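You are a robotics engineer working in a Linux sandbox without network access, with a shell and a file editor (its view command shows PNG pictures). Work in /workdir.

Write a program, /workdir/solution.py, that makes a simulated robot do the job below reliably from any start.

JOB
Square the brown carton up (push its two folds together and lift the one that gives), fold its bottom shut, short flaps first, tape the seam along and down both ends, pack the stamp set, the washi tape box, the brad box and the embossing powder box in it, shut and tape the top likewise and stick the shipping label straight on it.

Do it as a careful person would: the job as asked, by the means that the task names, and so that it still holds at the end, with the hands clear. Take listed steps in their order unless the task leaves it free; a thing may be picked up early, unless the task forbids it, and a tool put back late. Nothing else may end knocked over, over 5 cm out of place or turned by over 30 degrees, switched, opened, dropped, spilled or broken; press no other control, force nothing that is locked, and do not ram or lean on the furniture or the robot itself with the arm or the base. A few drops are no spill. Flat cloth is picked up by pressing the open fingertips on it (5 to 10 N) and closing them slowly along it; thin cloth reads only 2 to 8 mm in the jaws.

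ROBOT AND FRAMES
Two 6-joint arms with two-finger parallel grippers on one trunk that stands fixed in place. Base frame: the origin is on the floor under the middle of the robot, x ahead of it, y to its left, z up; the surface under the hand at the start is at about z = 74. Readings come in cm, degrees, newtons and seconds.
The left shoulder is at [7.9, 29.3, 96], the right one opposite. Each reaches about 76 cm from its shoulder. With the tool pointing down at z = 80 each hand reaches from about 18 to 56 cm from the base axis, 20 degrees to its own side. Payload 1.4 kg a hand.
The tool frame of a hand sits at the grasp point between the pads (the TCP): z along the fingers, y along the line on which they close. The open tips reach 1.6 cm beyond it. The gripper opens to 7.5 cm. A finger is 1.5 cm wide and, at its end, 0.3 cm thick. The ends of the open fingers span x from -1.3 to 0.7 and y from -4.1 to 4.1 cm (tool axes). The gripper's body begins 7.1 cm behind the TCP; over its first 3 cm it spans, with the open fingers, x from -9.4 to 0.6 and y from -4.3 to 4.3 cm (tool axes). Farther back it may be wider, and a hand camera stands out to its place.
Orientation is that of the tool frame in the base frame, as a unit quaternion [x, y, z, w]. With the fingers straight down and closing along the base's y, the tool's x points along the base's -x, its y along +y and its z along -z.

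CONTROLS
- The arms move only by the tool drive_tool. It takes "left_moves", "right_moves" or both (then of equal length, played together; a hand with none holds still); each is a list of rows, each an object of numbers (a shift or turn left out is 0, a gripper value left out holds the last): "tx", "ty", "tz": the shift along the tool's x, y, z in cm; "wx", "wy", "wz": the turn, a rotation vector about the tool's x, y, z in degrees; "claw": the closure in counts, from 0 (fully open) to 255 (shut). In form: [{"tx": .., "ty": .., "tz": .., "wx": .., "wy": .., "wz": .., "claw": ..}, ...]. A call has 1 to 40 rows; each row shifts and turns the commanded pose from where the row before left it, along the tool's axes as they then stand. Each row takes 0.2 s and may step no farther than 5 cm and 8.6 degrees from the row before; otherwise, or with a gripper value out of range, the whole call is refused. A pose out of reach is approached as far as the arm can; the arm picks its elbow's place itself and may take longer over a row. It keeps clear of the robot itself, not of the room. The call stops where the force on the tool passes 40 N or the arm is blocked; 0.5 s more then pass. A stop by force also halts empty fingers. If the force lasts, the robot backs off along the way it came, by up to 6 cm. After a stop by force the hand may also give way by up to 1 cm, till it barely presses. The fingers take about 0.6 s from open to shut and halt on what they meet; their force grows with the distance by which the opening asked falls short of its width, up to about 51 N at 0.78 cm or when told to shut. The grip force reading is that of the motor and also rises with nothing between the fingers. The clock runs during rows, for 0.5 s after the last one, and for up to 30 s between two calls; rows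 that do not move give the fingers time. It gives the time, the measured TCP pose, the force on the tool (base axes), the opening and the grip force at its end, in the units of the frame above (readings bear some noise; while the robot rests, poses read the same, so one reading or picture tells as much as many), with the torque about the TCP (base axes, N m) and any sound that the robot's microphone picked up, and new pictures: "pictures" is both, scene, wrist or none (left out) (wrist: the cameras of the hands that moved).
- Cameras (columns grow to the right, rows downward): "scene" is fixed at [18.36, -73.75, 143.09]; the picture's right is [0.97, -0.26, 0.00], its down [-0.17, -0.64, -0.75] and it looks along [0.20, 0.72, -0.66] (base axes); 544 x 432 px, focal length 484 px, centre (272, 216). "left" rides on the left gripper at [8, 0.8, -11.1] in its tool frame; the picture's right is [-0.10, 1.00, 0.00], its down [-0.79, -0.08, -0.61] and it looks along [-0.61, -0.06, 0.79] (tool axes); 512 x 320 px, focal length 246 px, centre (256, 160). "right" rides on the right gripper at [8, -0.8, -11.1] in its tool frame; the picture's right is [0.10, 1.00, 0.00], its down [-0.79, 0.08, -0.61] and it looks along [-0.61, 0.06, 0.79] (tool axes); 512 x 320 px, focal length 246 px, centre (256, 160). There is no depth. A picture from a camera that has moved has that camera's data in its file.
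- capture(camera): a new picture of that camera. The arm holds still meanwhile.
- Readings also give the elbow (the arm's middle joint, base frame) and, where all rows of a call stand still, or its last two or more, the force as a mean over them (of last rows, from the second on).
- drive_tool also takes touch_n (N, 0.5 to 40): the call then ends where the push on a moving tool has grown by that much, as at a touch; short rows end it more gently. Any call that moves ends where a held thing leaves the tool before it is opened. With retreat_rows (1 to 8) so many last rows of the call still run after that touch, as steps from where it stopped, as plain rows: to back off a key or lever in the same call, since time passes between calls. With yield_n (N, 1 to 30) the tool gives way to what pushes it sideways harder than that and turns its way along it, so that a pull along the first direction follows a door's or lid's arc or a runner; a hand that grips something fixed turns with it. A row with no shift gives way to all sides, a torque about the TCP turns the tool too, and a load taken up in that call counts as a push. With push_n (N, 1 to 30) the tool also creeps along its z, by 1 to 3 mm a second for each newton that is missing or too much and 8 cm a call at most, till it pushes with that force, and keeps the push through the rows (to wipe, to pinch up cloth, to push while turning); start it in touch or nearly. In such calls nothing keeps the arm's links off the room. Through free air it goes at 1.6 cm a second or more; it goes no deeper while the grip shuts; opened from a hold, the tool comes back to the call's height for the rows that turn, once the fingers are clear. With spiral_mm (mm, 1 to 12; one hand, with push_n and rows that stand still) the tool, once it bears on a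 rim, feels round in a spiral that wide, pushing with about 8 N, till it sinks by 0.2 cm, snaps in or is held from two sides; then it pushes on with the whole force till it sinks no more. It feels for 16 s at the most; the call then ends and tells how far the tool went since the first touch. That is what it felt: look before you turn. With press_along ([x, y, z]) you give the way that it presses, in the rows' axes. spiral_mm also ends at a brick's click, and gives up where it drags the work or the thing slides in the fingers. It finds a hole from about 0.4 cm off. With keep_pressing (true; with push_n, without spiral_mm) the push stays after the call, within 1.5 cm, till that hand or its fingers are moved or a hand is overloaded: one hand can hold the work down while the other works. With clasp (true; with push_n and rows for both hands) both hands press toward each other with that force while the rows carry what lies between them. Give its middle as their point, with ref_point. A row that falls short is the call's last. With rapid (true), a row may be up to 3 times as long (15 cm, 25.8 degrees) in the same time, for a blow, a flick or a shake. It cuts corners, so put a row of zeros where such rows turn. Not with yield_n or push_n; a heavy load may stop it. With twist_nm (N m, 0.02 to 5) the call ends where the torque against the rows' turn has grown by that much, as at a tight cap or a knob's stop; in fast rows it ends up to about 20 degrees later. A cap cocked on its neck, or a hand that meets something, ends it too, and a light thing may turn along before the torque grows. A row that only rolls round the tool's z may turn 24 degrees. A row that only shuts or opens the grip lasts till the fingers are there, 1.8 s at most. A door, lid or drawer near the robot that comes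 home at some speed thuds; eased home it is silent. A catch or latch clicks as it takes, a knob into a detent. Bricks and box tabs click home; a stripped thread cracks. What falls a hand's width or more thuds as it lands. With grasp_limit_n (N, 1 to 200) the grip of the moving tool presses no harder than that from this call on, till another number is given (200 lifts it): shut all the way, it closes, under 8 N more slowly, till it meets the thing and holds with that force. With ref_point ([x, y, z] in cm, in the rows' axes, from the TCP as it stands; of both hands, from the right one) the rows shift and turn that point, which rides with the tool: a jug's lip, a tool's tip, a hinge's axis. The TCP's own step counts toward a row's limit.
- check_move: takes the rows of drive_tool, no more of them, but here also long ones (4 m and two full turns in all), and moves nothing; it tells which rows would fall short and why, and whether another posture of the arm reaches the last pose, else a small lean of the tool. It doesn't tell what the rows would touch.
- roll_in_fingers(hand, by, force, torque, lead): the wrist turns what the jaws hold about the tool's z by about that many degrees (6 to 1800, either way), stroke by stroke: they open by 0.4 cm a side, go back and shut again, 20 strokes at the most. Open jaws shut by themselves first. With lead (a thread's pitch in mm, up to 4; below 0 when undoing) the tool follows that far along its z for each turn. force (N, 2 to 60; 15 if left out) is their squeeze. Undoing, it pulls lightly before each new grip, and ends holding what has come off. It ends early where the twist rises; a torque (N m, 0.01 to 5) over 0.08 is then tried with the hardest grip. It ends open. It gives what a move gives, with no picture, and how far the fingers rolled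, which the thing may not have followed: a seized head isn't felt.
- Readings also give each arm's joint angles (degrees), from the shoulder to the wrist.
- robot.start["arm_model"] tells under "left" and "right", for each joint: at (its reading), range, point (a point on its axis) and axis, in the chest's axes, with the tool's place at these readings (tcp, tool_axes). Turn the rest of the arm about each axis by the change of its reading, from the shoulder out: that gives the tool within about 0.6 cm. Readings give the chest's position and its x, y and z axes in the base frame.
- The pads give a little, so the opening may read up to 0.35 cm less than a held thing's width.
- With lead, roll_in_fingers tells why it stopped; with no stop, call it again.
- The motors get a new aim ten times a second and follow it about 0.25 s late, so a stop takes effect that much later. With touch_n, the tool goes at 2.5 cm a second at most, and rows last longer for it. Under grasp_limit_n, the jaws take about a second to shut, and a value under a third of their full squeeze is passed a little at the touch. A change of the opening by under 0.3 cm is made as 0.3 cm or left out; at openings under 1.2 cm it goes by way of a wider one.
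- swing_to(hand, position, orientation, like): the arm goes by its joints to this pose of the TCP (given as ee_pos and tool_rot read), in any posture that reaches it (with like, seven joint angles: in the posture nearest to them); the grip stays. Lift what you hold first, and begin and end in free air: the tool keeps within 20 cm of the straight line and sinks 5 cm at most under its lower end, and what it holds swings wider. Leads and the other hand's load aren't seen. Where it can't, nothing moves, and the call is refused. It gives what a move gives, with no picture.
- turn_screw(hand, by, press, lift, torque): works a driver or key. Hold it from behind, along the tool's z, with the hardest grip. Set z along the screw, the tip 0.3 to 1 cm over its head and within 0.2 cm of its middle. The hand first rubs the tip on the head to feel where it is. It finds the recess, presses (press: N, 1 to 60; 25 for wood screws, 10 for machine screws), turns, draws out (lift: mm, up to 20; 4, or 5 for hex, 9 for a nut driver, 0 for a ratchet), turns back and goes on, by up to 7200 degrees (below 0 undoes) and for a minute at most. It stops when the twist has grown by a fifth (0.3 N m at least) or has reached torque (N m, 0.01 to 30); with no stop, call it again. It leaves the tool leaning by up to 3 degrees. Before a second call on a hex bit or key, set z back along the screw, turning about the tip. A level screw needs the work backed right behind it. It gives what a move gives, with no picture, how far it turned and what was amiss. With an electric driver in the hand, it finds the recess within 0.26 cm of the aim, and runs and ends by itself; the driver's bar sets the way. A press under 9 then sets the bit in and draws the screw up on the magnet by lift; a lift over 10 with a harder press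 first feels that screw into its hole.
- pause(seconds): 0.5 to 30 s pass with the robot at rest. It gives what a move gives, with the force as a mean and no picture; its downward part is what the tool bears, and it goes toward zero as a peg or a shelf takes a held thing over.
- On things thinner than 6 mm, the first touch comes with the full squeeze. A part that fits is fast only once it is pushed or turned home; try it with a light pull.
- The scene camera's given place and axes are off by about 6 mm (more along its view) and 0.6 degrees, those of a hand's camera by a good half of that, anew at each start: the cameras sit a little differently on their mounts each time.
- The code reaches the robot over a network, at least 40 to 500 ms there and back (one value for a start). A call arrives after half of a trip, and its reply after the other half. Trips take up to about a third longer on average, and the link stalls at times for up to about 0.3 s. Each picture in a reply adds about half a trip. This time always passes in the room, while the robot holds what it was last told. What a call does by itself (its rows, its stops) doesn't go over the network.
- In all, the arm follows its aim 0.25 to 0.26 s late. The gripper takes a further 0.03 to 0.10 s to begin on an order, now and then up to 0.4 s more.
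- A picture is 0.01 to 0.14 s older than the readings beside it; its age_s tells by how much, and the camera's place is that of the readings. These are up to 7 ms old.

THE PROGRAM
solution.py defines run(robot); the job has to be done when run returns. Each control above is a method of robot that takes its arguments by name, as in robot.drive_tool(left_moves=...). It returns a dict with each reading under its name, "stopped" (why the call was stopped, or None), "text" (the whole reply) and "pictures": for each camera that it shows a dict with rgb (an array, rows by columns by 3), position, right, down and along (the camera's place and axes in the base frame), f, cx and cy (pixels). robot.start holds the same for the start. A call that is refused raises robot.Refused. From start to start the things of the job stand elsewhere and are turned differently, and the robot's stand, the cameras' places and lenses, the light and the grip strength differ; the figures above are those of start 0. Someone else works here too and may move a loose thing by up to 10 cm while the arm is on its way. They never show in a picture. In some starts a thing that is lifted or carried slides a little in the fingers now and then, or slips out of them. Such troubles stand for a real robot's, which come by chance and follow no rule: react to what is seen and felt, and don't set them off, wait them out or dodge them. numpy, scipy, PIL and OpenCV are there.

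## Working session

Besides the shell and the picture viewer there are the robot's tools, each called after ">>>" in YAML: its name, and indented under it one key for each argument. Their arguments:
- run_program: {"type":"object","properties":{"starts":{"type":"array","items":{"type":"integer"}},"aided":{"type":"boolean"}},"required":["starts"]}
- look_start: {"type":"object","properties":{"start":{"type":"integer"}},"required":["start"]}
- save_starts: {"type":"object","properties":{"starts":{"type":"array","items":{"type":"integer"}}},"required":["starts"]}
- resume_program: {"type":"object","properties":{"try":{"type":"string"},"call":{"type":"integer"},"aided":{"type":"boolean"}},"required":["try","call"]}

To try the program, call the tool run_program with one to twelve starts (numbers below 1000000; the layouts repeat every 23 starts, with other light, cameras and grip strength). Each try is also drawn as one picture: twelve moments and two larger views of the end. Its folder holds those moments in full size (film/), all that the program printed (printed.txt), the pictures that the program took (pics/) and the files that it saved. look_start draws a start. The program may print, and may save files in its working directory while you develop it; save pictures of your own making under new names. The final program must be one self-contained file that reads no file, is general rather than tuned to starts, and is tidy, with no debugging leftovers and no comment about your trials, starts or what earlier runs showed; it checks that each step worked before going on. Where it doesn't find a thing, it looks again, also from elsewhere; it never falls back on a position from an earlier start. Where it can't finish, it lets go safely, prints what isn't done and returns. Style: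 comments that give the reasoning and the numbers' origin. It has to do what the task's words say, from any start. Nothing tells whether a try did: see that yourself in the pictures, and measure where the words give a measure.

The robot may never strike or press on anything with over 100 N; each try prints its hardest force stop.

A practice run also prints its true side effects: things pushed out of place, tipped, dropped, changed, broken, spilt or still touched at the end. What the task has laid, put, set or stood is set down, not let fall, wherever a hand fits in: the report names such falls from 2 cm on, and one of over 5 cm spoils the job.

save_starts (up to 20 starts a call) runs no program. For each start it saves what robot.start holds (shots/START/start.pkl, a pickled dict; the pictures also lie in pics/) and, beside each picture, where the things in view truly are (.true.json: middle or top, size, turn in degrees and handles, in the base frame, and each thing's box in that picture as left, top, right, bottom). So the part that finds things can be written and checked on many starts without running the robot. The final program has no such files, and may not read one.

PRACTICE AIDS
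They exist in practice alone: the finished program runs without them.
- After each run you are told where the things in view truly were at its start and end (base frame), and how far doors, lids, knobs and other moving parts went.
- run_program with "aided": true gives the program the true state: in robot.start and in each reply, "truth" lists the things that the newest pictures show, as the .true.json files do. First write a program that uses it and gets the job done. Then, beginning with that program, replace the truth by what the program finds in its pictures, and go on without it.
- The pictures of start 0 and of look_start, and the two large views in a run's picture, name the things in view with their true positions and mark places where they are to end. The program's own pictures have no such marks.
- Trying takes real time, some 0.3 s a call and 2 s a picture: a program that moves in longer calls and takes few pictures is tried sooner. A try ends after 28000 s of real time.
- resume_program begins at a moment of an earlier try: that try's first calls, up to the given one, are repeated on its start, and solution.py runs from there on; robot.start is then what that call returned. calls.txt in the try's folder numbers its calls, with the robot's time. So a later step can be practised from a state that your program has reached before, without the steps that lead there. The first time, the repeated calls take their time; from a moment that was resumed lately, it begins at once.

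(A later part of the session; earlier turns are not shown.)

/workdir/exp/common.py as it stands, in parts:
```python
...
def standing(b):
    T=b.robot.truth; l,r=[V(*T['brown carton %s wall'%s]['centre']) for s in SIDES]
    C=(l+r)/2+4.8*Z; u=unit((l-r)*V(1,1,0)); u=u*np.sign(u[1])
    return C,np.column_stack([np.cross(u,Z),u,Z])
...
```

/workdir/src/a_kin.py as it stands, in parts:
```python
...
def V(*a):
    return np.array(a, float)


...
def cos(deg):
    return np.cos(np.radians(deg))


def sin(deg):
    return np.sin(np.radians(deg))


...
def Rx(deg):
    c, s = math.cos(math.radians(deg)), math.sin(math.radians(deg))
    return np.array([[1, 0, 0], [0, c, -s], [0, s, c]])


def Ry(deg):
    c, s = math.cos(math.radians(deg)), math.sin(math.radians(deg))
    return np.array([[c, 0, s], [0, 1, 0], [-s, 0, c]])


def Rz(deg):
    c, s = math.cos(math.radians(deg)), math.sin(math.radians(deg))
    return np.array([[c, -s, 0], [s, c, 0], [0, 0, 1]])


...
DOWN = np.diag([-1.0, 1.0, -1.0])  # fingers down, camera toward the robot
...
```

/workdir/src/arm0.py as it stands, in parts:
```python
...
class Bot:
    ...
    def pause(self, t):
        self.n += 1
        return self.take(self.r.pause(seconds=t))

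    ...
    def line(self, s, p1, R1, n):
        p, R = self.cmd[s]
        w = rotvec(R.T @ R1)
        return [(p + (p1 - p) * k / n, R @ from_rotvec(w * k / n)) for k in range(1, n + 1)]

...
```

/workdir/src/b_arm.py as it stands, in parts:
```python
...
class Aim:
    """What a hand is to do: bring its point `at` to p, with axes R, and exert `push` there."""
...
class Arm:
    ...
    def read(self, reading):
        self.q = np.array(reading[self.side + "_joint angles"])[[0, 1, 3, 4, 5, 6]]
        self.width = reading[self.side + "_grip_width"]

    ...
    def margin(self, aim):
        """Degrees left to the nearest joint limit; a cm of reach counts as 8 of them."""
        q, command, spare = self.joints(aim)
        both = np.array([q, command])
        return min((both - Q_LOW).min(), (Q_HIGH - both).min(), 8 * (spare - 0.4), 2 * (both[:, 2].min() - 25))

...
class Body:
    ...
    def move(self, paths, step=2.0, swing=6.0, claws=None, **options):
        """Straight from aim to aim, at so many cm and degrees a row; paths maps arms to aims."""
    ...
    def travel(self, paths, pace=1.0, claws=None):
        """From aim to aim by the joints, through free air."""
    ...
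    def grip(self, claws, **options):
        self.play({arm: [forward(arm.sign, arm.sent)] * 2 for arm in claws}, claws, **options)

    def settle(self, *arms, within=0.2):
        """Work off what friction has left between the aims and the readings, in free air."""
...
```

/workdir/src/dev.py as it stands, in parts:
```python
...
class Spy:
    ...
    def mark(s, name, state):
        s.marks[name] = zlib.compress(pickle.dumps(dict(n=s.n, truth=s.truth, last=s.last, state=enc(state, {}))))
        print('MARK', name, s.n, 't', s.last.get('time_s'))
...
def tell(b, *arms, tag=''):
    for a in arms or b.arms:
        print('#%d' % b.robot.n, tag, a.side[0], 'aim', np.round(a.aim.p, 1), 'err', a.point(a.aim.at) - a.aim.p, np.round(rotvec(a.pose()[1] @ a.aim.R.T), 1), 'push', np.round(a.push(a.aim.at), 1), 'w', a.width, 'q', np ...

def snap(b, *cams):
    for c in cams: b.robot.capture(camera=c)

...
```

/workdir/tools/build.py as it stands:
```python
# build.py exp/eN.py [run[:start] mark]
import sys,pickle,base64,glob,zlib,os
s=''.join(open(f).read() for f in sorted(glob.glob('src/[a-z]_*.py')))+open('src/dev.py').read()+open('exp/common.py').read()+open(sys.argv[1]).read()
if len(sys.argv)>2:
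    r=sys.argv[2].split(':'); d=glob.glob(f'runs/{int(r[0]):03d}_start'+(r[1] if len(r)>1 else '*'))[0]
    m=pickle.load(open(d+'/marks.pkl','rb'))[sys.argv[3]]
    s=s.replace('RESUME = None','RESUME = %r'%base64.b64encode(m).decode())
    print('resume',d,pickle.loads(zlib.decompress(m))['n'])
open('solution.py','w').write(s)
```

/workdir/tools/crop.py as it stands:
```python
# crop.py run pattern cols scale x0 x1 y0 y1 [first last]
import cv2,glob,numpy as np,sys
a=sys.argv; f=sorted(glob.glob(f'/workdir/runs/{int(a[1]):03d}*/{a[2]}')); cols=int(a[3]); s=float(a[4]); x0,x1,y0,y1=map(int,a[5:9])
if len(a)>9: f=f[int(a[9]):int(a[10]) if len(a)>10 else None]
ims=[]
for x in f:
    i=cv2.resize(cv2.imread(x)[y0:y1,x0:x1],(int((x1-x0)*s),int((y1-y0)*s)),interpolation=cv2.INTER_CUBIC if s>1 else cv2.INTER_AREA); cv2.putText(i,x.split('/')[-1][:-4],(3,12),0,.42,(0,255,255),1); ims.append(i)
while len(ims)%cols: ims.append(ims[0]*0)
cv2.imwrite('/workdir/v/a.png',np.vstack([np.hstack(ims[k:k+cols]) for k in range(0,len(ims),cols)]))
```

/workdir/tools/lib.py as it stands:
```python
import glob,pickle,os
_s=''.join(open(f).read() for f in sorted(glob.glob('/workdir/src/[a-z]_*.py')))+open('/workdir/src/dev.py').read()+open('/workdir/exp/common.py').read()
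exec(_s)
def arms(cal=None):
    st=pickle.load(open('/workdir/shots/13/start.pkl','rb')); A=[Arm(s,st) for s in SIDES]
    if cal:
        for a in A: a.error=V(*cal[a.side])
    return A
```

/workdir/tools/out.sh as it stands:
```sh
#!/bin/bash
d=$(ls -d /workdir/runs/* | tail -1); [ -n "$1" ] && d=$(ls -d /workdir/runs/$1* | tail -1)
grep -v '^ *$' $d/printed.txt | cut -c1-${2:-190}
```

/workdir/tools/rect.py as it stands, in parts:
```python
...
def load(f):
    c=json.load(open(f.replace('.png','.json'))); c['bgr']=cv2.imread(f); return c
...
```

```bash
cd /workdir && tools/out.sh 055 150 | head -16
```

```text
T 5.0 [7.2 6.3 9.  5.9] #11   ang bbf=11 btf=2 fbf=10 ftf=-1 lbf=73 ltf=1 rbf=75 rtf=-0 rw=90 [[29.1, -11.1, 85.9], -91.0, 90]
T 5.7 [7.4 6.3 9.1 5.8] #13   ang bbf=11 btf=2 fbf=10 ftf=-1 lbf=73 ltf=1 rbf=75 rtf=-0 rw=90 [[29.1, -11.1, 85.9], -91.0, 90]
T 6.4 [8.4 6.2 9.4 5.8] #15   ang bbf=11 btf=2 fbf=10 ftf=-1 lbf=74 ltf=1 rbf=75 rtf=-0 rw=90 [[29.1, -11.1, 85.9], -91.0, 90]
T 7.1 [ 8.4  6.2 10.3  5.8] #17   ang bbf=11 btf=2 fbf=10 ftf=-1 lbf=74 ltf=1 rbf=75 rtf=-0 rw=90 [[29.1, -11.1, 85.9], -91.0, 90]
T 7.8 [ 9.4  6.1 10.5  5.9] #19   ang bbf=11 btf=2 fbf=10 ftf=-1 lbf=74 ltf=1 rbf=75 rtf=-0 rw=90 [[29.1, -11.1, 85.9], -91.0, 90]
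T 8.5 [ 9.7  6.3 10.5  5.8] #21   ang bbf=11 btf=2 fbf=11 ftf=-1 lbf=74 ltf=1 rbf=75 rtf=-0 rw=90 [[29.1, -11.1, 85.9], -91.0, 90]
T 9.2 [10.6  6.1 10.8  5.8] #23   ang bbf=11 btf=2 fbf=11 ftf=-1 lbf=74 ltf=1 rbf=75 rtf=-0 rw=90 [[29.1, -11.1, 85.9], -91.0, 90]
T 9.9 [10.1  6.2 11.7  5.9] #25   ang bbf=11 btf=2 fbf=11 ftf=-1 lbf=75 ltf=1 rbf=75 rtf=-0 rw=90 [[29.1, -11.1, 85.9], -91.0, 90]
T 10.6 [11.3  6.2 12.1  5.8] #27   ang bbf=12 btf=2 fbf=12 ftf=-1 lbf=75 ltf=1 rbf=75 rtf=-0 rw=90 [[29.1, -11.1, 85.9], -91.0, 90]
   >>#28 ['stopped in row 1 (left hand): the arm was blocked; the commanded pose is now the measured one']
^^^^^^
  File "solution.py", line 554, in longs
    b.move({a:H(a,min(90,th+10),5.8 if th<35 else 5.3,T,N=.7*cos(th)) for a in b.arms},step=.7)
    ~~~~~~^^^^^^^^^^^^^^^^^^^^^^^^^^^^^^^^^^^^^^^^^^^^^^^^^^^^^^^^^^^^^^^^^^^^^^^^^^^^^^^^^^^^^
  File "solution.py", line 317, in move
    self.send(commands, claws, **options)
```

```bash
cd /workdir
cat > exp/e17.py <<'E'
def main(b):
    L,R=b.arms; snap(b,'scene','left','right')
    for deep in (3.3,3.6,3.9,4.2):
        C,G=standing(b)
        def H(i,z,al,o=0,d=0): return {a:Aim(C+G@V(-3,a.sign*(10-i),z),G@Rx(-a.sign*al)@DOWN,push=G@V(0,a.sign*o,-d)) for a in b.arms}
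        def path(*ps): return {a:[H(*p)[a] for p in ps] for a in b.arms}
        def ang(t):
            snap(b,'scene'); T=b.robot.truth; print(t,[T['brown carton %s bottom flap'%s]['now'] for s in ('left','right','front','back')],end=' | ')
        if deep>3.3: b.travel(H(0,9,30)); b.move(H(3.5,4,15))
        b.move(path((4,.5,10),(6.6-deep,-deep,3,2,2)),step=1); ang('max')
        b.robot.pause(seconds=10)
        b.move(path((4,.5,10),(3.8,3.5,12),(0,9,35)),step=1.5); ang('rest')
        def H(a,th,l,T=0,gap=0,y=0,N=0):
            n=G@V(a.sign*cos(th),0,sin(th)); u=G@V(-a.sign*sin(th),0,cos(th))
            return Aim(C+G@V(a.sign*7,a.sign*y,0)+l*u+(.35+gap)*n,G@Ry(-5 if a is L else -20)@Rx(-a.sign*40)@Rz(0 if a is L else 90)@DOWN,V(.6,0,1.6) if a is L else V(0,.3,1.6),push=-T*n-N*u)
        b.travel({a:H(a,0,10,0,2.5,10) for a in b.arms})
        b.move({a:[H(a,0,9,0,2.5,4),H(a,0,6.2,0,2)] for a in b.arms}); b.settle(L,R)
        b.move({a:H(a,0,6.2) for a in b.arms},step=1)
        b.move({a:H(a,6,6.2,3.5) for a in b.arms},step=.7)
        for th,T in ((20,5),(28,6.5)):
            b.move({a:H(a,th,5.8,T,N=.7) for a in b.arms},step=.7); ang('T%d'%T)
        print()
        if b.robot.truth['brown carton front bottom flap']['now']>27: break
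        b.move({a:[H(a,10,6,0),H(a,0,6.2,0,2),H(a,0,9,0,2.5,4),H(a,0,10,0,2.5,10)] for a in b.arms})
E
python tools/build.py exp/e17.py
```

```text
(no output)
```

>>> resume_program:
  try: "054_start13"
  call: 93
  aided: true

```text
start 13: the program ran to its end; ended at 469 s after 57 calls; force stops 0; side effects: order box back bottom is still touched; order box front bottom is still touched; picture: runs/056_start13/film.png
truly, at the start (base frame, cm): brown carton middle [36.8, -6.3, 74.2], turned -91.0 degrees; stamp set middle [31.6, 10.8, 75.5], turned -42.0 degrees; brown carton inside top [32.6, -6.2, 81.3], turned -91.0 degrees; washi tape box middle [28.4, 20.3, 75.9], turned 1.0 degrees; brad box middle [46.5, 8.0, 75.2], turned 86.0 degrees; embossing powder box middle [46.3, 18.0, 75.7], turned 12.0 degrees; shipping label middle [56.2, 17.2, 81.5], turned -87.0 degrees; brown carton left bottom flap middle [28.9, -3.1, 74.8], turned to 0.0 degrees (shut 90.0, open 0.0); brown carton front bottom flap middle [28.4, -6.1, 74.2], turned to 0.0 degrees (shut 90.0, open 0.0); brown carton back bottom flap middle [28.1, -20.1, 75.1], turned to 0.0 degrees (shut 90.0, open 0.0); brown carton left wall middle [36.9, -3.3, 74.8], turned to 2.0 degrees (shut 90.0, open 0.0); brown carton right bottom flap middle [28.4, -23.1, 74.4], turned to -0.0 degrees (shut 90.0, open 0.0); brown carton back wall middle [36.5, -20.3, 75.1], turned to 178.0 degrees (shut 90.0, open 0.0); brown carton right wall middle [36.4, -23.3, 74.4], turned to 2.0 degrees (shut 90.0, open 0.0); brown carton left top flap middle [44.9, -3.5, 74.8], turned to 0.0 degrees (shut 90.0, open 0.0); brown carton front top flap middle [45.2, -6.5, 74.2], turned to 0.0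 degrees (shut 90.0, open 0.0)
truly, at the end (base frame, cm): brown carton middle [32.3, -12.9, 85.9], turned -83.0 degrees; stamp set middle [31.6, 10.8, 75.5], turned -42.0 degrees; brown carton inside top [39.4, -12.0, 90.1], turned -83.0 degrees; washi tape box middle [28.4, 20.3, 75.9], turned 1.0 degrees; brad box middle [46.5, 8.0, 75.2], turned 86.0 degrees; embossing powder box middle [46.3, 18.0, 75.7], turned 12.0 degrees; shipping label middle [56.2, 17.2, 81.5], turned -87.0 degrees; brown carton front bottom flap middle [33.9, -12.7, 93.9], turned to 27.3 degrees (shut 90.0, open 0.0); brown carton back bottom flap middle [45.0, -11.3, 93.9], turned to 26.4 degrees (shut 90.0, open 0.0); brown carton left bottom flap middle [38.7, -5.4, 90.7], turned to 83.4 degrees (shut 90.0, open 0.0); brown carton right bottom flap middle [40.3, -18.6, 90.7], turned to 83.5 degrees (shut 90.0, open 0.0); brown carton back wall middle [46.6, -11.1, 85.9], turned to 90.1 degrees (shut 90.0, open 0.0); brown carton left wall middle [38.2, -1.9, 85.9], turned to 89.9 degrees (shut 90.0, open 0.0); brown carton right wall middle [40.7, -22.1, 85.9], turned to 89.9 degrees (shut 90.0, open 0.0); brown carton front top flap middle [32.3, -12.9, 77.5], turned to -0.2 degrees (shut 90.0, open 0.0); brown carton back top flap middle [46.5, -11.1, 77.5], turned to 2.0 degrees (shut 90.0, open 0.0)
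truly, parts that move: brown carton left bottom flap turns from 90 (shut) to 0 (open) degrees: 0 at the start, 0 to 132 on the way, 83.4 at the end; brown carton front bottom flap turns from 90 (shut) to 0 (open) degrees: 0 at the start, -1.1 to 27.3 on the way, 27.3 at the end; brown carton back bottom flap turns from 90 (shut) to 0 (open) degrees: 0 at the start, -1.2 to 26.4 on the way, 26.4 at the end; brown carton left wall turns from 90 (shut) to 0 (open) degrees: 2 at the start, 2 to 90 on the way, 89.9 at the end; brown carton right bottom flap turns from 90 (shut) to 0 (open) degrees: -0 at the start, -0 to 138.1 on the way, 83.5 at the end; brown carton back wall turns from 90 (shut) to 0 (open) degrees: 178 at the start, 90 to 178 on the way, 90.1 at the end; brown carton right wall turns from 90 (shut) to 0 (open) degrees: 2 at the start, 2 to 89.9 on the way, 89.9 at the end; brown carton left top flap turns from 90 (shut) to 0 (open) degrees: 0 at the start, 0 to 1.1 on the way, 1.1 at the end
max [124.5, 125.2, -1.1, -1.2] | rest [74.8, 75.9, -1.1, -1.2] | T5 [75.2, 75.9, 11.8, 11.4] | T6 [75.4, 75.9, 12.0, 11.9] | 
max [125.5, 131.3, 1.2, 1.5] | rest [79.0, 81.9, 1.2, 1.4] | T5 [76.7, 79.8, 1.7, 0.9] | T6 [76.1, 79.8, 1.6, 0.9] | 
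max [131.4, 138.0, 1.2, -0.3] | rest [85.7, 83.4, 1.2, -0.3] | T5 [82.6, 83.3, 18.9, 16.9] | T6 [83.3, 83.5, 27.2, 26.3] |
```

```bash
cd /workdir
python - <<'E'
import json,glob
for f in glob.glob('shots/13/pics/*.true.json')+glob.glob('shots/1/pics/*.true.json'):
    for t in json.load(open(f))['things']:
        if 'label' in t['name'] or 'goal' in t['name']: print(f[6:8],t)
E
cat > exp/e17.py <<'E'
def main(b):
    L,R=b.arms; snap(b,'scene','left')
    t=b.robot.truth['shipping label']; c=V(*t['centre']); G=Rz(t['yaw']+90); print(t)
    def H(x,z=0,p=80,F=O): return Aim(c+G@V(x,0,z),G@Ry(-p)@Rz(90)@DOWN,O,F)
    b.travel({L:Aim(c+V(-9,0,8),Ry(-30)@DOWN)}); snap(b,'left')
    b.travel({L:H(-12,2)},claws={L:3}); b.move({L:H(-10)}); b.settle(L); tell(b,L); snap(b,'left','scene')
    b.robot.mark('lab0',b)
    b.move({L:H(-5.7)},step=1); b.settle(L); tell(b,L); snap(b,'left','scene')
    b.grip({L:0}); tell(b,L); snap(b,'left','scene'); print(b.robot.truth['shipping label'])
    b.move({L:H(-9,.3)},step=.7); tell(b,L); snap(b,'left','scene'); print(b.robot.truth['shipping label'])
    b.move({L:H(-16,4)},step=1); tell(b,L); snap(b,'left','scene'); print(b.robot.truth['shipping label'])
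    b.robot.mark('lab1',b)
E
python tools/build.py exp/e17.py;  python tools/dry.py 13 | grep  '!!' | head
```

```text
13 {'name': 'shipping label', 'centre': [56.2, 17.2, 81.5], 'size': [7.6, 11.4, 0.0], 'yaw': -87.0, 'tilt': 0, 'foot_top_z': [81.4, 81.6], 'box': [307, 142, 362, 169]}
13 {'name': 'shipping label', 'centre': [56.2, 17.2, 81.5], 'size': [7.6, 11.4, 0.0], 'yaw': -87.0, 'tilt': 0, 'foot_top_z': [81.4, 81.6], 'box': [373, 191, 387, 201]}
13 {'name': 'shipping label', 'centre': [56.2, 17.2, 81.5], 'size': [7.6, 11.4, 0.0], 'yaw': -87.0, 'tilt': 0, 'foot_top_z': [81.4, 81.6], 'box': [258, 184, 308, 235]}
1/ {'name': 'shipping label', 'centre': [51.1, 5.9, 81.5], 'size': [7.6, 11.4, 0.0], 'yaw': -92.0, 'tilt': 0, 'foot_top_z': [81.4, 81.6]}
1/ {'name': 'label feeder', 'centre': [53.7, 5.8, 77.7], 'size': [12.0, 11.8, 7.5], 'yaw': -92.0, 'tilt': 0, 'foot_top_z': [74.0, 81.5], 'box': [300, 116, 349, 174]}
1/ {'name': 'shipping label', 'centre': [51.1, 5.9, 81.5], 'size': [7.6, 11.4, 0.0], 'yaw': -92.0, 'tilt': 0, 'foot_top_z': [81.4, 81.6], 'box': [396, 167, 478, 220]}
1/ {'name': 'label feeder', 'centre': [53.7, 5.8, 77.7], 'size': [12.0, 11.8, 7.5], 'yaw': -92.0, 'tilt': 0, 'foot_top_z': [74.0, 81.5], 'box': [365, 153, 475, 228]}
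1/ {'name': 'shipping label', 'centre': [51.1, 5.9, 81.5], 'size': [7.6, 11.4, 0.0], 'yaw': -92.0, 'tilt': 0, 'foot_top_z': [81.4, 81.6], 'box': [215, 174, 274, 232]}
1/ {'name': 'label feeder', 'centre': [53.7, 5.8, 77.7], 'size': [12.0, 11.8, 7.5], 'yaw': -92.0, 'tilt': 0, 'foot_top_z': [74.0, 81.5], 'box': [204, 161, 288, 242]}
!! margin left 0.6 [ 27.  53. 160. -87. 120.  98.]
!! margin left 0.6 [ 25.  56. 156. -87. 118.  98.]
!! margin left -29.0 [  25.   57.  154. -117.  117.   97.]
!! margin left -26.1 [  24.   58.  153. -114.  116.   97.]
!! margin left -26.9 [  25.   57.  154. -115.  117.   97.]
!! margin left -18.5 [  24.   57.  155. -107.  117.   97.]
!! margin left -16.7 [  20.   56.  146. -105.  113.   97.]
!! margin left -15.9 [  20.   55.  145. -104.  112.   96.]
!! margin left -16.7 [  20.   56.  146. -105.  113.   97.]
!! margin left -16.7 [  20.   56.  146. -105.  113.   97.]
```

```bash
cd /workdir && cat > /tmp/s/l.py <<'E'
exec(open('/workdir/tools/lib.py').read())
L,R=arms()
for c in ((56.2,17.2),(51,6),(52,16),(58,22),(71,7),(61,1),(66,21)):
    out=[]
    for a in (L,R):
      for yaw in ((0,-20,-40,-60,-80) if a is L else (0,20,40,60,80)):
        best=0
        for p in range(30,91,5):
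            for s in (90,-90):
                if min(a.margin(Aim(V(*c,81.5)-4.8*X-k*Rz(yaw)[:,0],Rz(yaw)@Ry(-p)@Rz(s)@DOWN,O)) for k in (0,4))>4: best=p*np.sign(s)
        out.append(int(best))
    print(c,out)
E
python /tmp/s/l.py
sed -i 's/p=80,F=O/p=55,F=O/' exp/e17.py; python tools/build.py exp/e17.py;  python tools/dry.py 13 | grep  '!!' | head
```

```text
(56.2, 17.2) [-75, -70, 75, 85, 80, -90, -90, -90, -90, -90]
(51, 6) [-80, -70, 70, 80, 85, 90, 80, -75, -80, -90]
(52, 16) [-70, -65, 75, 85, 80, -90, 90, -85, -90, -90]
(58, 22) [-70, -70, 80, -85, 75, -90, -90, -90, -90, 90]
(71, 7) [-90, -90, -90, -90, -90, -90, -90, -90, 90, 90]
(61, 1) [-90, -85, 85, 90, -90, 90, 85, -85, -90, -90]
(66, 21) [-80, 80, 90, 90, 0, 0, -85, -85, 90, 0]
```

```bash
cd /workdir && sed -i 's/p=55,F=O/p=62,F=O/; s/Rz(90)@DOWN/Rz(-90)@DOWN/; s/H(-12,2)/H(-10,4)/; s/H(-10)/H(-8.5,.3)/; s/H(-16,4)/H(-11,8)/; s/H(-9,.3)/H(-8,1)/; s/H(-5.7)/H(-5.6,.4)/' exp/e17.py; python tools/build.py exp/e17.py;  python tools/dry.py 13 | grep  '!!' | head
```

```text
(no output)
```

>>> run_program:
  starts: [13]
  aided: true

```text
start 13: the program ran to its end; ended at 20 s after 22 calls; force stops 0; side effects: ship label is still touched; picture: runs/057_start13/film.png
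truly, at the start (base frame, cm): brown carton middle [36.8, -6.3, 74.2], turned -91.0 degrees; stamp set middle [31.6, 10.8, 75.5], turned -42.0 degrees; brown carton inside top [32.6, -6.2, 81.3], turned -91.0 degrees; washi tape box middle [28.4, 20.3, 75.9], turned 1.0 degrees; brad box middle [46.5, 8.0, 75.2], turned 86.0 degrees; embossing powder box middle [46.3, 18.0, 75.7], turned 12.0 degrees; shipping label middle [56.2, 17.2, 81.5], turned -87.0 degrees; brown carton left bottom flap middle [28.9, -3.1, 74.8], turned to 0.0 degrees (shut 90.0, open 0.0); brown carton front bottom flap middle [28.4, -6.1, 74.2], turned to 0.0 degrees (shut 90.0, open 0.0); brown carton back bottom flap middle [28.1, -20.1, 75.1], turned to 0.0 degrees (shut 90.0, open 0.0); brown carton left wall middle [36.9, -3.3, 74.8], turned to 2.0 degrees (shut 90.0, open 0.0); brown carton right bottom flap middle [28.4, -23.1, 74.4], turned to -0.0 degrees (shut 90.0, open 0.0); brown carton back wall middle [36.5, -20.3, 75.1], turned to 178.0 degrees (shut 90.0, open 0.0); brown carton right wall middle [36.4, -23.3, 74.4], turned to 2.0 degrees (shut 90.0, open 0.0); brown carton left top flap middle [44.9, -3.5, 74.8], turned to 0.0 degrees (shut 90.0, open 0.0); brown carton front top flap middle [45.2, -6.5, 74.2], turned to 0.0 degrees (shut 90.0, open 0.0)
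truly, at the end (base frame, cm): brown carton middle [36.8, -6.3, 74.2], turned -91.0 degrees; stamp set middle [31.6, 10.8, 75.5], turned -42.0 degrees; brown carton inside top [32.6, -6.2, 81.3], turned -91.0 degrees; washi tape box middle [28.4, 20.3, 75.9], turned 1.0 degrees; brad box middle [46.5, 8.0, 75.2], turned 86.0 degrees; embossing powder box middle [46.3, 18.0, 75.7], turned 12.0 degrees; shipping label middle [49.8, 17.3, 85.7], turned -87.0 degrees; label feeder middle [58.8, 17.3, 77.7], turned -87.0 degrees; brown carton left top flap middle [44.9, -3.5, 74.8], turned to 0.0 degrees (shut 90.0, open 0.0); brown carton left wall middle [36.9, -3.3, 74.8], turned to 2.0 degrees (shut 90.0, open 0.0); brown carton left bottom flap middle [28.9, -3.1, 74.8], turned to 0.0 degrees (shut 90.0, open 0.0); brown carton front top flap middle [45.2, -6.5, 74.2], turned to 0.0 degrees (shut 90.0, open 0.0); brown carton front bottom flap middle [28.4, -6.1, 74.2], turned to 0.0 degrees (shut 90.0, open 0.0); brown carton back bottom flap middle [28.1, -20.1, 75.1], turned to 0.0 degrees (shut 90.0, open 0.0); brown carton right bottom flap middle [28.4, -23.1, 74.4], turned to -0.0 degrees (shut 90.0, open 0.0); brown carton back wall middle [36.5, -20.3, 75.1], turned to 178.0 degrees (shut 90.0, open 0.0)
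truly, parts that move: brown carton left bottom flap turns from 90 (shut) to 0 (open) degrees: 0 at the start, 0 to 0 on the way, 0 at the end; brown carton front bottom flap turns from 90 (shut) to 0 (open) degrees: 0 at the start, 0 to 0 on the way, 0 at the end; brown carton back bottom flap turns from 90 (shut) to 0 (open) degrees: 0 at the start, 0 to 0 on the way, 0 at the end; brown carton left wall turns from 90 (shut) to 0 (open) degrees: 2 at the start, 2 to 2 on the way, 2 at the end; brown carton right bottom flap turns from 90 (shut) to 0 (open) degrees: -0 at the start, -0 to -0 on the way, -0 at the end; brown carton back wall turns from 90 (shut) to 0 (open) degrees: 178 at the start, 178 to 178 on the way, 178 at the end; brown carton right wall turns from 90 (shut) to 0 (open) degrees: 2 at the start, 2 to 2 on the way, 2 at the end; brown carton left top flap turns from 90 (shut) to 0 (open) degrees: 0 at the start, 0 to 0 on the way, 0 at the end
ush [0.5 0.  0.4] w 3.02 q [ 36  34 140 -52 123 -67]
MARK lab0 10 t 9.6
#11  l aim [50.6 16.9 81.9] err [-0.   -0.16  0.04] [-0.1 -0.2  0.1] push [ 1.3  0.3 -0.7] w 3.02 q [ 33  36 134 -51 121 -69]
#14  l aim [50.6 16.9 81.9] err [ 0.27 -0.23  1.26] [ 0.8 -2.3  0.5] push [ 5.1  0.4 -4.4] w 0.02 q [ 34  35 134 -52 123 -70]
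{'name': 'shipping label', 'centre': [56.5, 17.2, 82.4], 'size': [7.6, 11.4, 0.0], 'yaw': -87.0, 'tilt': 0, 'foot_top_z': [81.5, 83.2]}
#17  l aim [48.2 16.8 82.5] err [0.56 0.06 0.67] [-0.4 -1.8  0.4] push [-2.8 -0.5 -0.5] w 0.0 q [ 35  32 139 -53 123 -68]
{'name': 'shipping label', 'centre': [53.4, 17.6, 83.1], 'size': [7.6, 11.4, 0.0], 'yaw': -87.0, 'tilt': 38, 'foot_top_z': [80.8, 85.5]}
#20  l aim [45.2 16.6 89.5] err [-0.06  0.14 -0.18] [0.  0.2 0. ] push [-1.1 -0.2  0.4] w 0.02 q [ 39  12 142 -33 126 -65]
{'name': 'shipping label', 'centre': [49.8, 17.3, 85.7], 'size': [7.6, 11.4, 0.0], 'yaw': -87.0, 'tilt': 42, 'foot_top_z': [82.1, 89.3]}
MARK lab1 22 t 19.1
```

```bash
cd /workdir && tools/out.sh 057 170 | head -20; python tools/crop.py 57 'pics/*left.png' 3 1 0 512 0 320 1
```

```text
{'name': 'shipping label', 'centre': [56.2, 17.2, 81.5], 'size': [7.6, 11.4, 0.0], 'yaw': -87.0, 'tilt': 0, 'foot_top_z': [81.4, 81.6]}
#8  l aim [47.7 16.8 81.8] err [-0.04 -0.08 -0.17] [ 0.4  0.5 -0.2] push [0.5 0.  0.4] w 3.02 q [ 36  34 140 -52 123 -67]
MARK lab0 10 t 9.6
#11  l aim [50.6 16.9 81.9] err [-0.   -0.16  0.04] [-0.1 -0.2  0.1] push [ 1.3  0.3 -0.7] w 3.02 q [ 33  36 134 -51 121 -69]
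#14  l aim [50.6 16.9 81.9] err [ 0.27 -0.23  1.26] [ 0.8 -2.3  0.5] push [ 5.1  0.4 -4.4] w 0.02 q [ 34  35 134 -52 123 -70]
{'name': 'shipping label', 'centre': [56.5, 17.2, 82.4], 'size': [7.6, 11.4, 0.0], 'yaw': -87.0, 'tilt': 0, 'foot_top_z': [81.5, 83.2]}
#17  l aim [48.2 16.8 82.5] err [0.56 0.06 0.67] [-0.4 -1.8  0.4] push [-2.8 -0.5 -0.5] w 0.0 q [ 35  32 139 -53 123 -68]
{'name': 'shipping label', 'centre': [53.4, 17.6, 83.1], 'size': [7.6, 11.4, 0.0], 'yaw': -87.0, 'tilt': 38, 'foot_top_z': [80.8, 85.5]}
#20  l aim [45.2 16.6 89.5] err [-0.06  0.14 -0.18] [0.  0.2 0. ] push [-1.1 -0.2  0.4] w 0.02 q [ 39  12 142 -33 126 -65]
{'name': 'shipping label', 'centre': [49.8, 17.3, 85.7], 'size': [7.6, 11.4, 0.0], 'yaw': -87.0, 'tilt': 42, 'foot_top_z': [82.1, 89.3]}
MARK lab1 22 t 19.1
```

View /workdir/v/a.png

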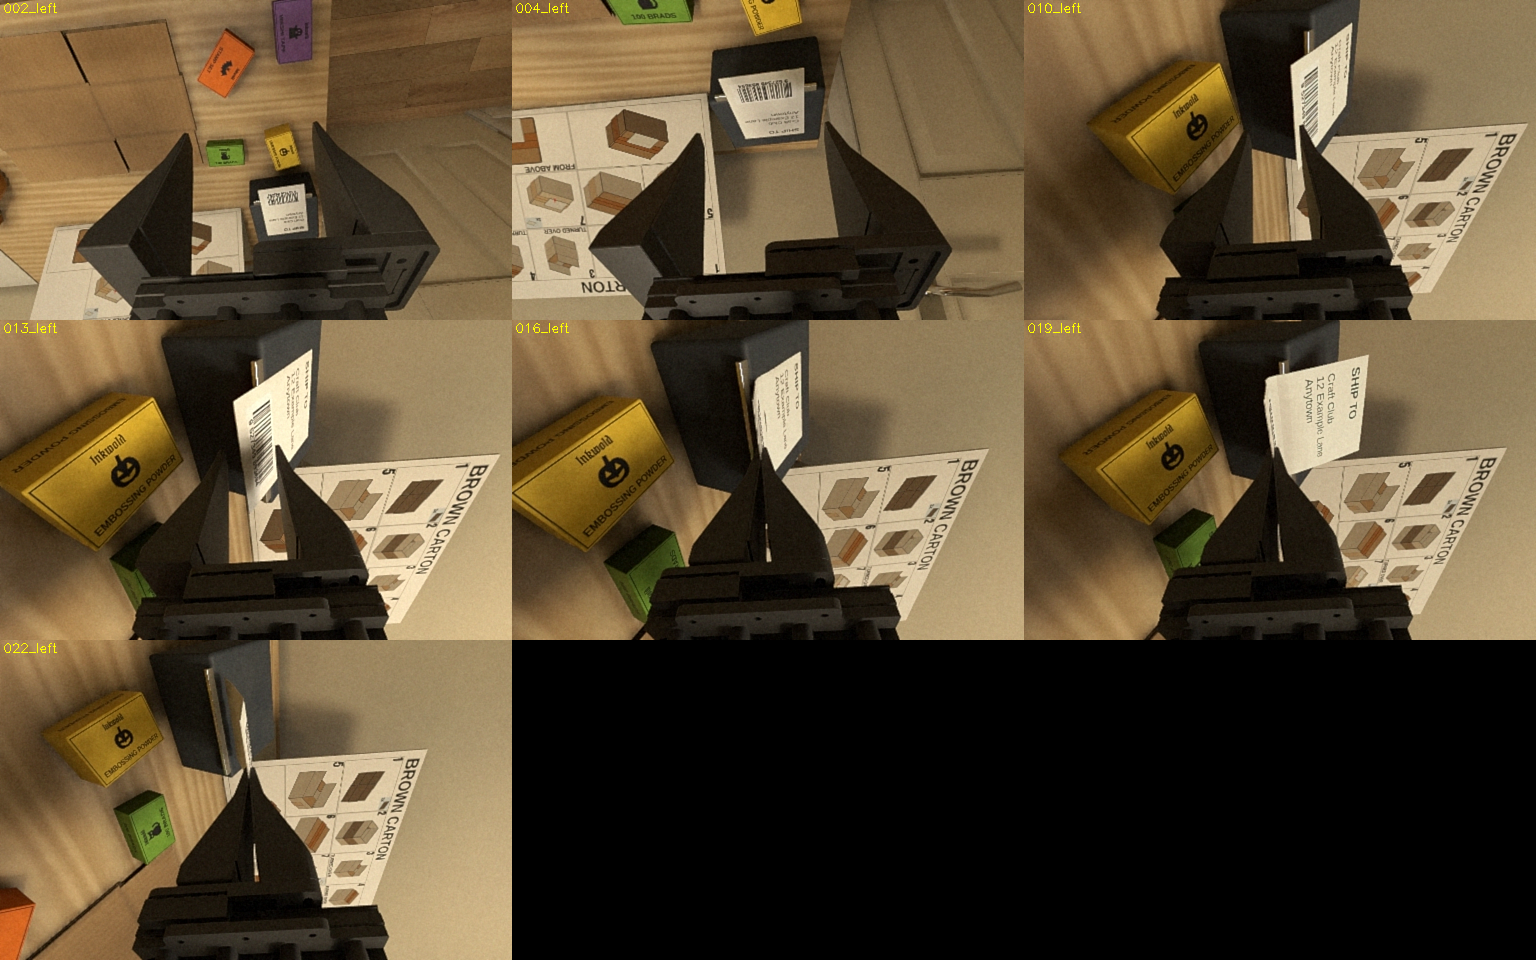

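```bash
cd /workdir
cat > exp/e17.py <<'E'
def main(b):
    L,R=b.arms
    G=Rz(-60); c=V(38,-12,74.9)
    def H(x,z=0,p=55,F=O): return Aim(c+G@V(x,0,z),G@Ry(-p)@Rz(-90)@DOWN,V(0,0,0),F)
    def lab(*k):
        snap(b,*k); t=b.robot.truth['shipping label']; print('   ',G.T@(V(*t['centre'])-c),t['yaw'],t['tilt'],t['foot_top_z'])
    b.travel({L:H(-3,13),R:Aim(V(40,-32,88),DOWN)},claws={R:0}); lab('scene','right')
    for x,z in ((-2.5,9),(-3,7),(-4,5),(-5,3),(-5.5,1.6)):
        b.move({L:H(x,z)},step=.7); tell(b,L); lab('scene','right')
    b.robot.mark('lab2',b)
    b.grip({L:1.2}); lab('scene','right')
    b.move({L:H(-9,2.5)},step=.5); tell(b,L); lab('scene','right')
    b.move({L:H(-10,8)},step=1); tell(b,L); lab('scene','right')
E
python tools/build.py exp/e17.py 57 lab1;  python tools/dry.py 13 | grep  '!!' | head
```

```text
resume runs/057_start13 22
```

>>> resume_program:
  try: "057_start13"
  call: 22
  aided: true

```text
start 13: the program ran to its end; ended at 43 s after 27 calls; force stops 0; side effects: ship label is still touched; picture: runs/058_start13/film.png
truly, at the start (base frame, cm): brown carton middle [36.8, -6.3, 74.2], turned -91.0 degrees; stamp set middle [31.6, 10.8, 75.5], turned -42.0 degrees; brown carton inside top [32.6, -6.2, 81.3], turned -91.0 degrees; washi tape box middle [28.4, 20.3, 75.9], turned 1.0 degrees; brad box middle [46.5, 8.0, 75.2], turned 86.0 degrees; embossing powder box middle [46.3, 18.0, 75.7], turned 12.0 degrees; shipping label middle [56.2, 17.2, 81.5], turned -87.0 degrees; brown carton left bottom flap middle [28.9, -3.1, 74.8], turned to 0.0 degrees (shut 90.0, open 0.0); brown carton front bottom flap middle [28.4, -6.1, 74.2], turned to 0.0 degrees (shut 90.0, open 0.0); brown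 carton back bottom flap middle [28.1, -20.1, 75.1], turned to 0.0 degrees (shut 90.0, open 0.0); brown carton left wall middle [36.9, -3.3, 74.8], turned to 2.0 degrees (shut 90.0, open 0.0); brown carton right bottom flap middle [28.4, -23.1, 74.4], turned to -0.0 degrees (shut 90.0, open 0.0); brown carton back wall middle [36.5, -20.3, 75.1], turned to 178.0 degrees (shut 90.0, open 0.0); brown carton right wall middle [36.4, -23.3, 74.4], turned to 2.0 degrees (shut 90.0, open 0.0); brown carton left top flap middle [44.9, -3.5, 74.8], turned to 0.0 degrees (shut 90.0, open 0.0); brown carton front top flap middle [45.2, -6.5, 74.2], turned to 0.0 degrees (shut 90.0, open 0.0)
truly, at the end (base frame, cm): brown carton middle [33.8, 0.2, 74.2], turned -111.0 degrees; stamp set middle [31.9, 14.1, 75.5], turned -18.0 degrees; brown carton inside top [29.9, 1.7, 81.3], turned -111.0 degrees; washi tape box middle [28.4, 20.3, 75.9], turned 1.0 degrees; brad box middle [47.2, 9.3, 75.2], turned 81.0 degrees; embossing powder box middle [46.3, 18.0, 75.7], turned 12.0 degrees; shipping label middle [33.4, -7.5, 78.9], turned -170.0 degrees; brown carton left wall middle [34.9, 3.1, 75.0], turned to 3.7 degrees (shut 90.0, open 0.0); brown carton front bottom flap middle [26.0, 3.2, 74.2], turned to 0.0 degrees (shut 90.0, open 0.0); brown carton front top flap middle [41.6, -2.8, 74.2], turned to 0.4 degrees (shut 90.0, open 0.0); brown carton back wall middle [28.8, -12.8, 75.5], turned to 176.3 degrees (shut 90.0, open 0.0); brown carton left bottom flap middle [27.4, 5.9, 75.0], turned to 0.0 degrees (shut 90.0, open 0.0); brown carton left top flap middle [42.4, 0.2, 75.0], turned to 0.0 degrees (shut 90.0, open 0.0); brown carton back bottom flap middle [21.0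, -9.8, 75.5], turned to 0.0 degrees (shut 90.0, open 0.0); brown carton back top flap middle [36.6, -15.8, 75.5], turned to 0.0 degrees (shut 90.0, open 0.0); brown carton right wall middle [27.7, -15.7, 74.6], turned to 3.7 degrees (shut 90.0, open 0.0)
truly, parts that move: brown carton left bottom flap turns from 90 (shut) to 0 (open) degrees: 0 at the start, 0 to 0 on the way, 0 at the end; brown carton front bottom flap turns from 90 (shut) to 0 (open) degrees: 0 at the start, 0 to 0 on the way, 0 at the end; brown carton back bottom flap turns from 90 (shut) to 0 (open) degrees: 0 at the start, 0 to 0 on the way, 0 at the end; brown carton left wall turns from 90 (shut) to 0 (open) degrees: 2 at the start, 2 to 3.7 on the way, 3.7 at the end; brown carton right bottom flap turns from 90 (shut) to 0 (open) degrees: -0 at the start, -0 to -0 on the way, -0 at the end; brown carton back wall turns from 90 (shut) to 0 (open) degrees: 178 at the start, 176.3 to 178 on the way, 176.3 at the end; brown carton right wall turns from 90 (shut) to 0 (open) degrees: 2 at the start, 2 to 3.7 on the way, 3.7 at the end; brown carton left top flap turns from 90 (shut) to 0 (open) degrees: 0 at the start, 0 to 0 on the way, 0 at the end
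5] w 0.02 q [ 59  32 131 -43  89 -88]
    [1.58 0.13 3.7 ] -150.0 37 [75.2, 82.0]
#32  l aim [36.  -8.5 79.9] err [-0.07  0.1  -0.08] [ 0.4  0.2 -0. ] push [ 0.6 -0.7 -0.2] w 0.02 q [ 59  36 134 -49  89 -88]
    [0.99 0.12 2.7 ] -150.0 24 [75.2, 79.9]
#35  l aim [35.5 -7.7 77.9] err [-0.17 -0.01  0.15] [-0.   0.1 -0.2] push [ 2.1 -1.9 -1.8] w 0.02 q [ 59  40 136 -55  89 -88]
    [ 0.22 -0.01  1.7 ] -150.0 6 [75.2, 78.0]
#38  l aim [35.2 -7.2 76.5] err [ 0.09 -0.37  0.75] [-1.3 -0.8 -0.2] push [ 1.7 -1.5 -2.4] w 0.02 q [ 59  43 136 -60  89 -88]
    [0.36 0.02 1.4 ] -150.0 0 [75.2, 77.4]
MARK lab2 40 t 34.1
    [0.  0.  1.1] -150.0 2 [75.2, 76.7]
#44  l aim [33.5 -4.2 77.4] err [-0.29 -0.12 -0.11] [ 0.4  0.1 -0.3] push [ 2.5 -2.2 -1.9] w 1.22 q [ 60  39 145 -63  89 -88]
    [-3.64 -0.9   1.2 ] -156.0 11 [75.2, 77.0]
#47  l aim [33.  -3.3 82.9] err [-0.34  0.05 -0.44] [ 0.8  0.7 -0.4] push [ 1.2 -0.7 -0.2] w 1.24 q [ 59  22 148 -50  88 -88]
    [-6.2  -1.73  4.  ] -170.0 57 [75.6, 82.2]
```

```bash
cd /workdir && tools/out.sh 058 170 | head -12; python tools/crop.py 58 'pics/*scene.png' 5 1.7 190 370 170 350
```

```text
    [1.01 0.34 9.3 ] -150.0 47 [80.2, 88.3]
#26  l aim [36.8 -9.8 83.9] err [-0.04  0.04 -0.  ] [ 0.   0.  -0.1] push [ 0.4 -0.4 -0.4] w 0.02 q [ 59  29 130 -39  89 -88]
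    [1.49 0.18 5.1 ] -150.0 48 [75.9, 84.0]
#29  l aim [36.5 -9.4 81.9] err [-0.12  0.08 -0.07] [ 0.4  0.2 -0.1] push [ 0.9 -0.9 -0.5] w 0.02 q [ 59  32 131 -43  89 -88]
    [1.58 0.13 3.7 ] -150.0 37 [75.2, 82.0]
#32  l aim [36.  -8.5 79.9] err [-0.07  0.1  -0.08] [ 0.4  0.2 -0. ] push [ 0.6 -0.7 -0.2] w 0.02 q [ 59  36 134 -49  89 -88]
    [0.99 0.12 2.7 ] -150.0 24 [75.2, 79.9]
#35  l aim [35.5 -7.7 77.9] err [-0.17 -0.01  0.15] [-0.   0.1 -0.2] push [ 2.1 -1.9 -1.8] w 0.02 q [ 59  40 136 -55  89 -88]
    [ 0.22 -0.01  1.7 ] -150.0 6 [75.2, 78.0]
#38  l aim [35.2 -7.2 76.5] err [ 0.09 -0.37  0.75] [-1.3 -0.8 -0.2] push [ 1.7 -1.5 -2.4] w 0.02 q [ 59  43 136 -60  89 -88]
    [0.36 0.02 1.4 ] -150.0 0 [75.2, 77.4]
MARK lab2 40 t 34.1
```

View /workdir/v/a.png

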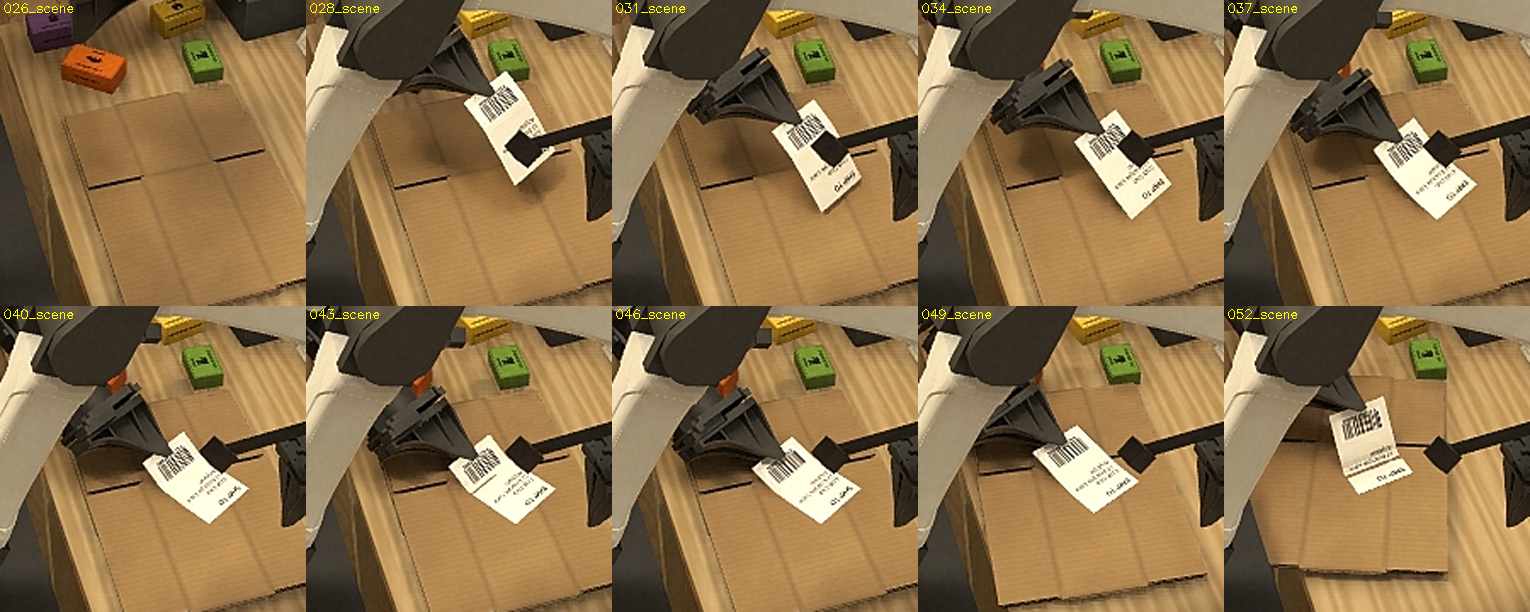

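```bash
cd /workdir && cat > exp/e17.py <<'E'
def main(b):
    L,R=b.arms
    G=Rz(-60); c=V(38,-12,74.9)
    def H(x,z=0,p=55,F=O): return Aim(c+G@V(x,0,z),G@Ry(-p)@Rz(-90)@DOWN,V(0,0,0),F)
    def P(x,z=0,F=0,y=0): return Aim(c+G@V(x,y,z+.2),G@Ry(35)@Rz(90)@DOWN,push=-F*Z)
    def lab(*k):
        snap(b,*k); t=b.robot.truth['shipping label']; print('   ',G.T@(V(*t['centre'])-c),t['yaw'],t['tilt'],t['foot_top_z'])
    b.travel({R:P(4,5)}); b.move({R:[P(4),P(4,0,4),P(0,0,6),P(0,0,10)]},step=.7); tell(b,R); lab('scene','right')
    b.grip({L:1.2}); lab('scene')
    for x in (-7,-8.5,-10,-12):
        b.move({L:H(x,1.8)},step=.5); tell(b,L); lab('scene')
    b.move({L:H(-12,10)},step=2); lab('scene')
    b.move({R:[P(0,0,5),P(-5.3,0,5),P(-5.3,0,0),P(-5.3,5)]},step=.7); tell(b,R); lab('scene','right')
E
python tools/build.py exp/e17.py 58 lab2;  python tools/dry.py 13 | grep  '!!' | head
```

```text
resume runs/058_start13 40
```

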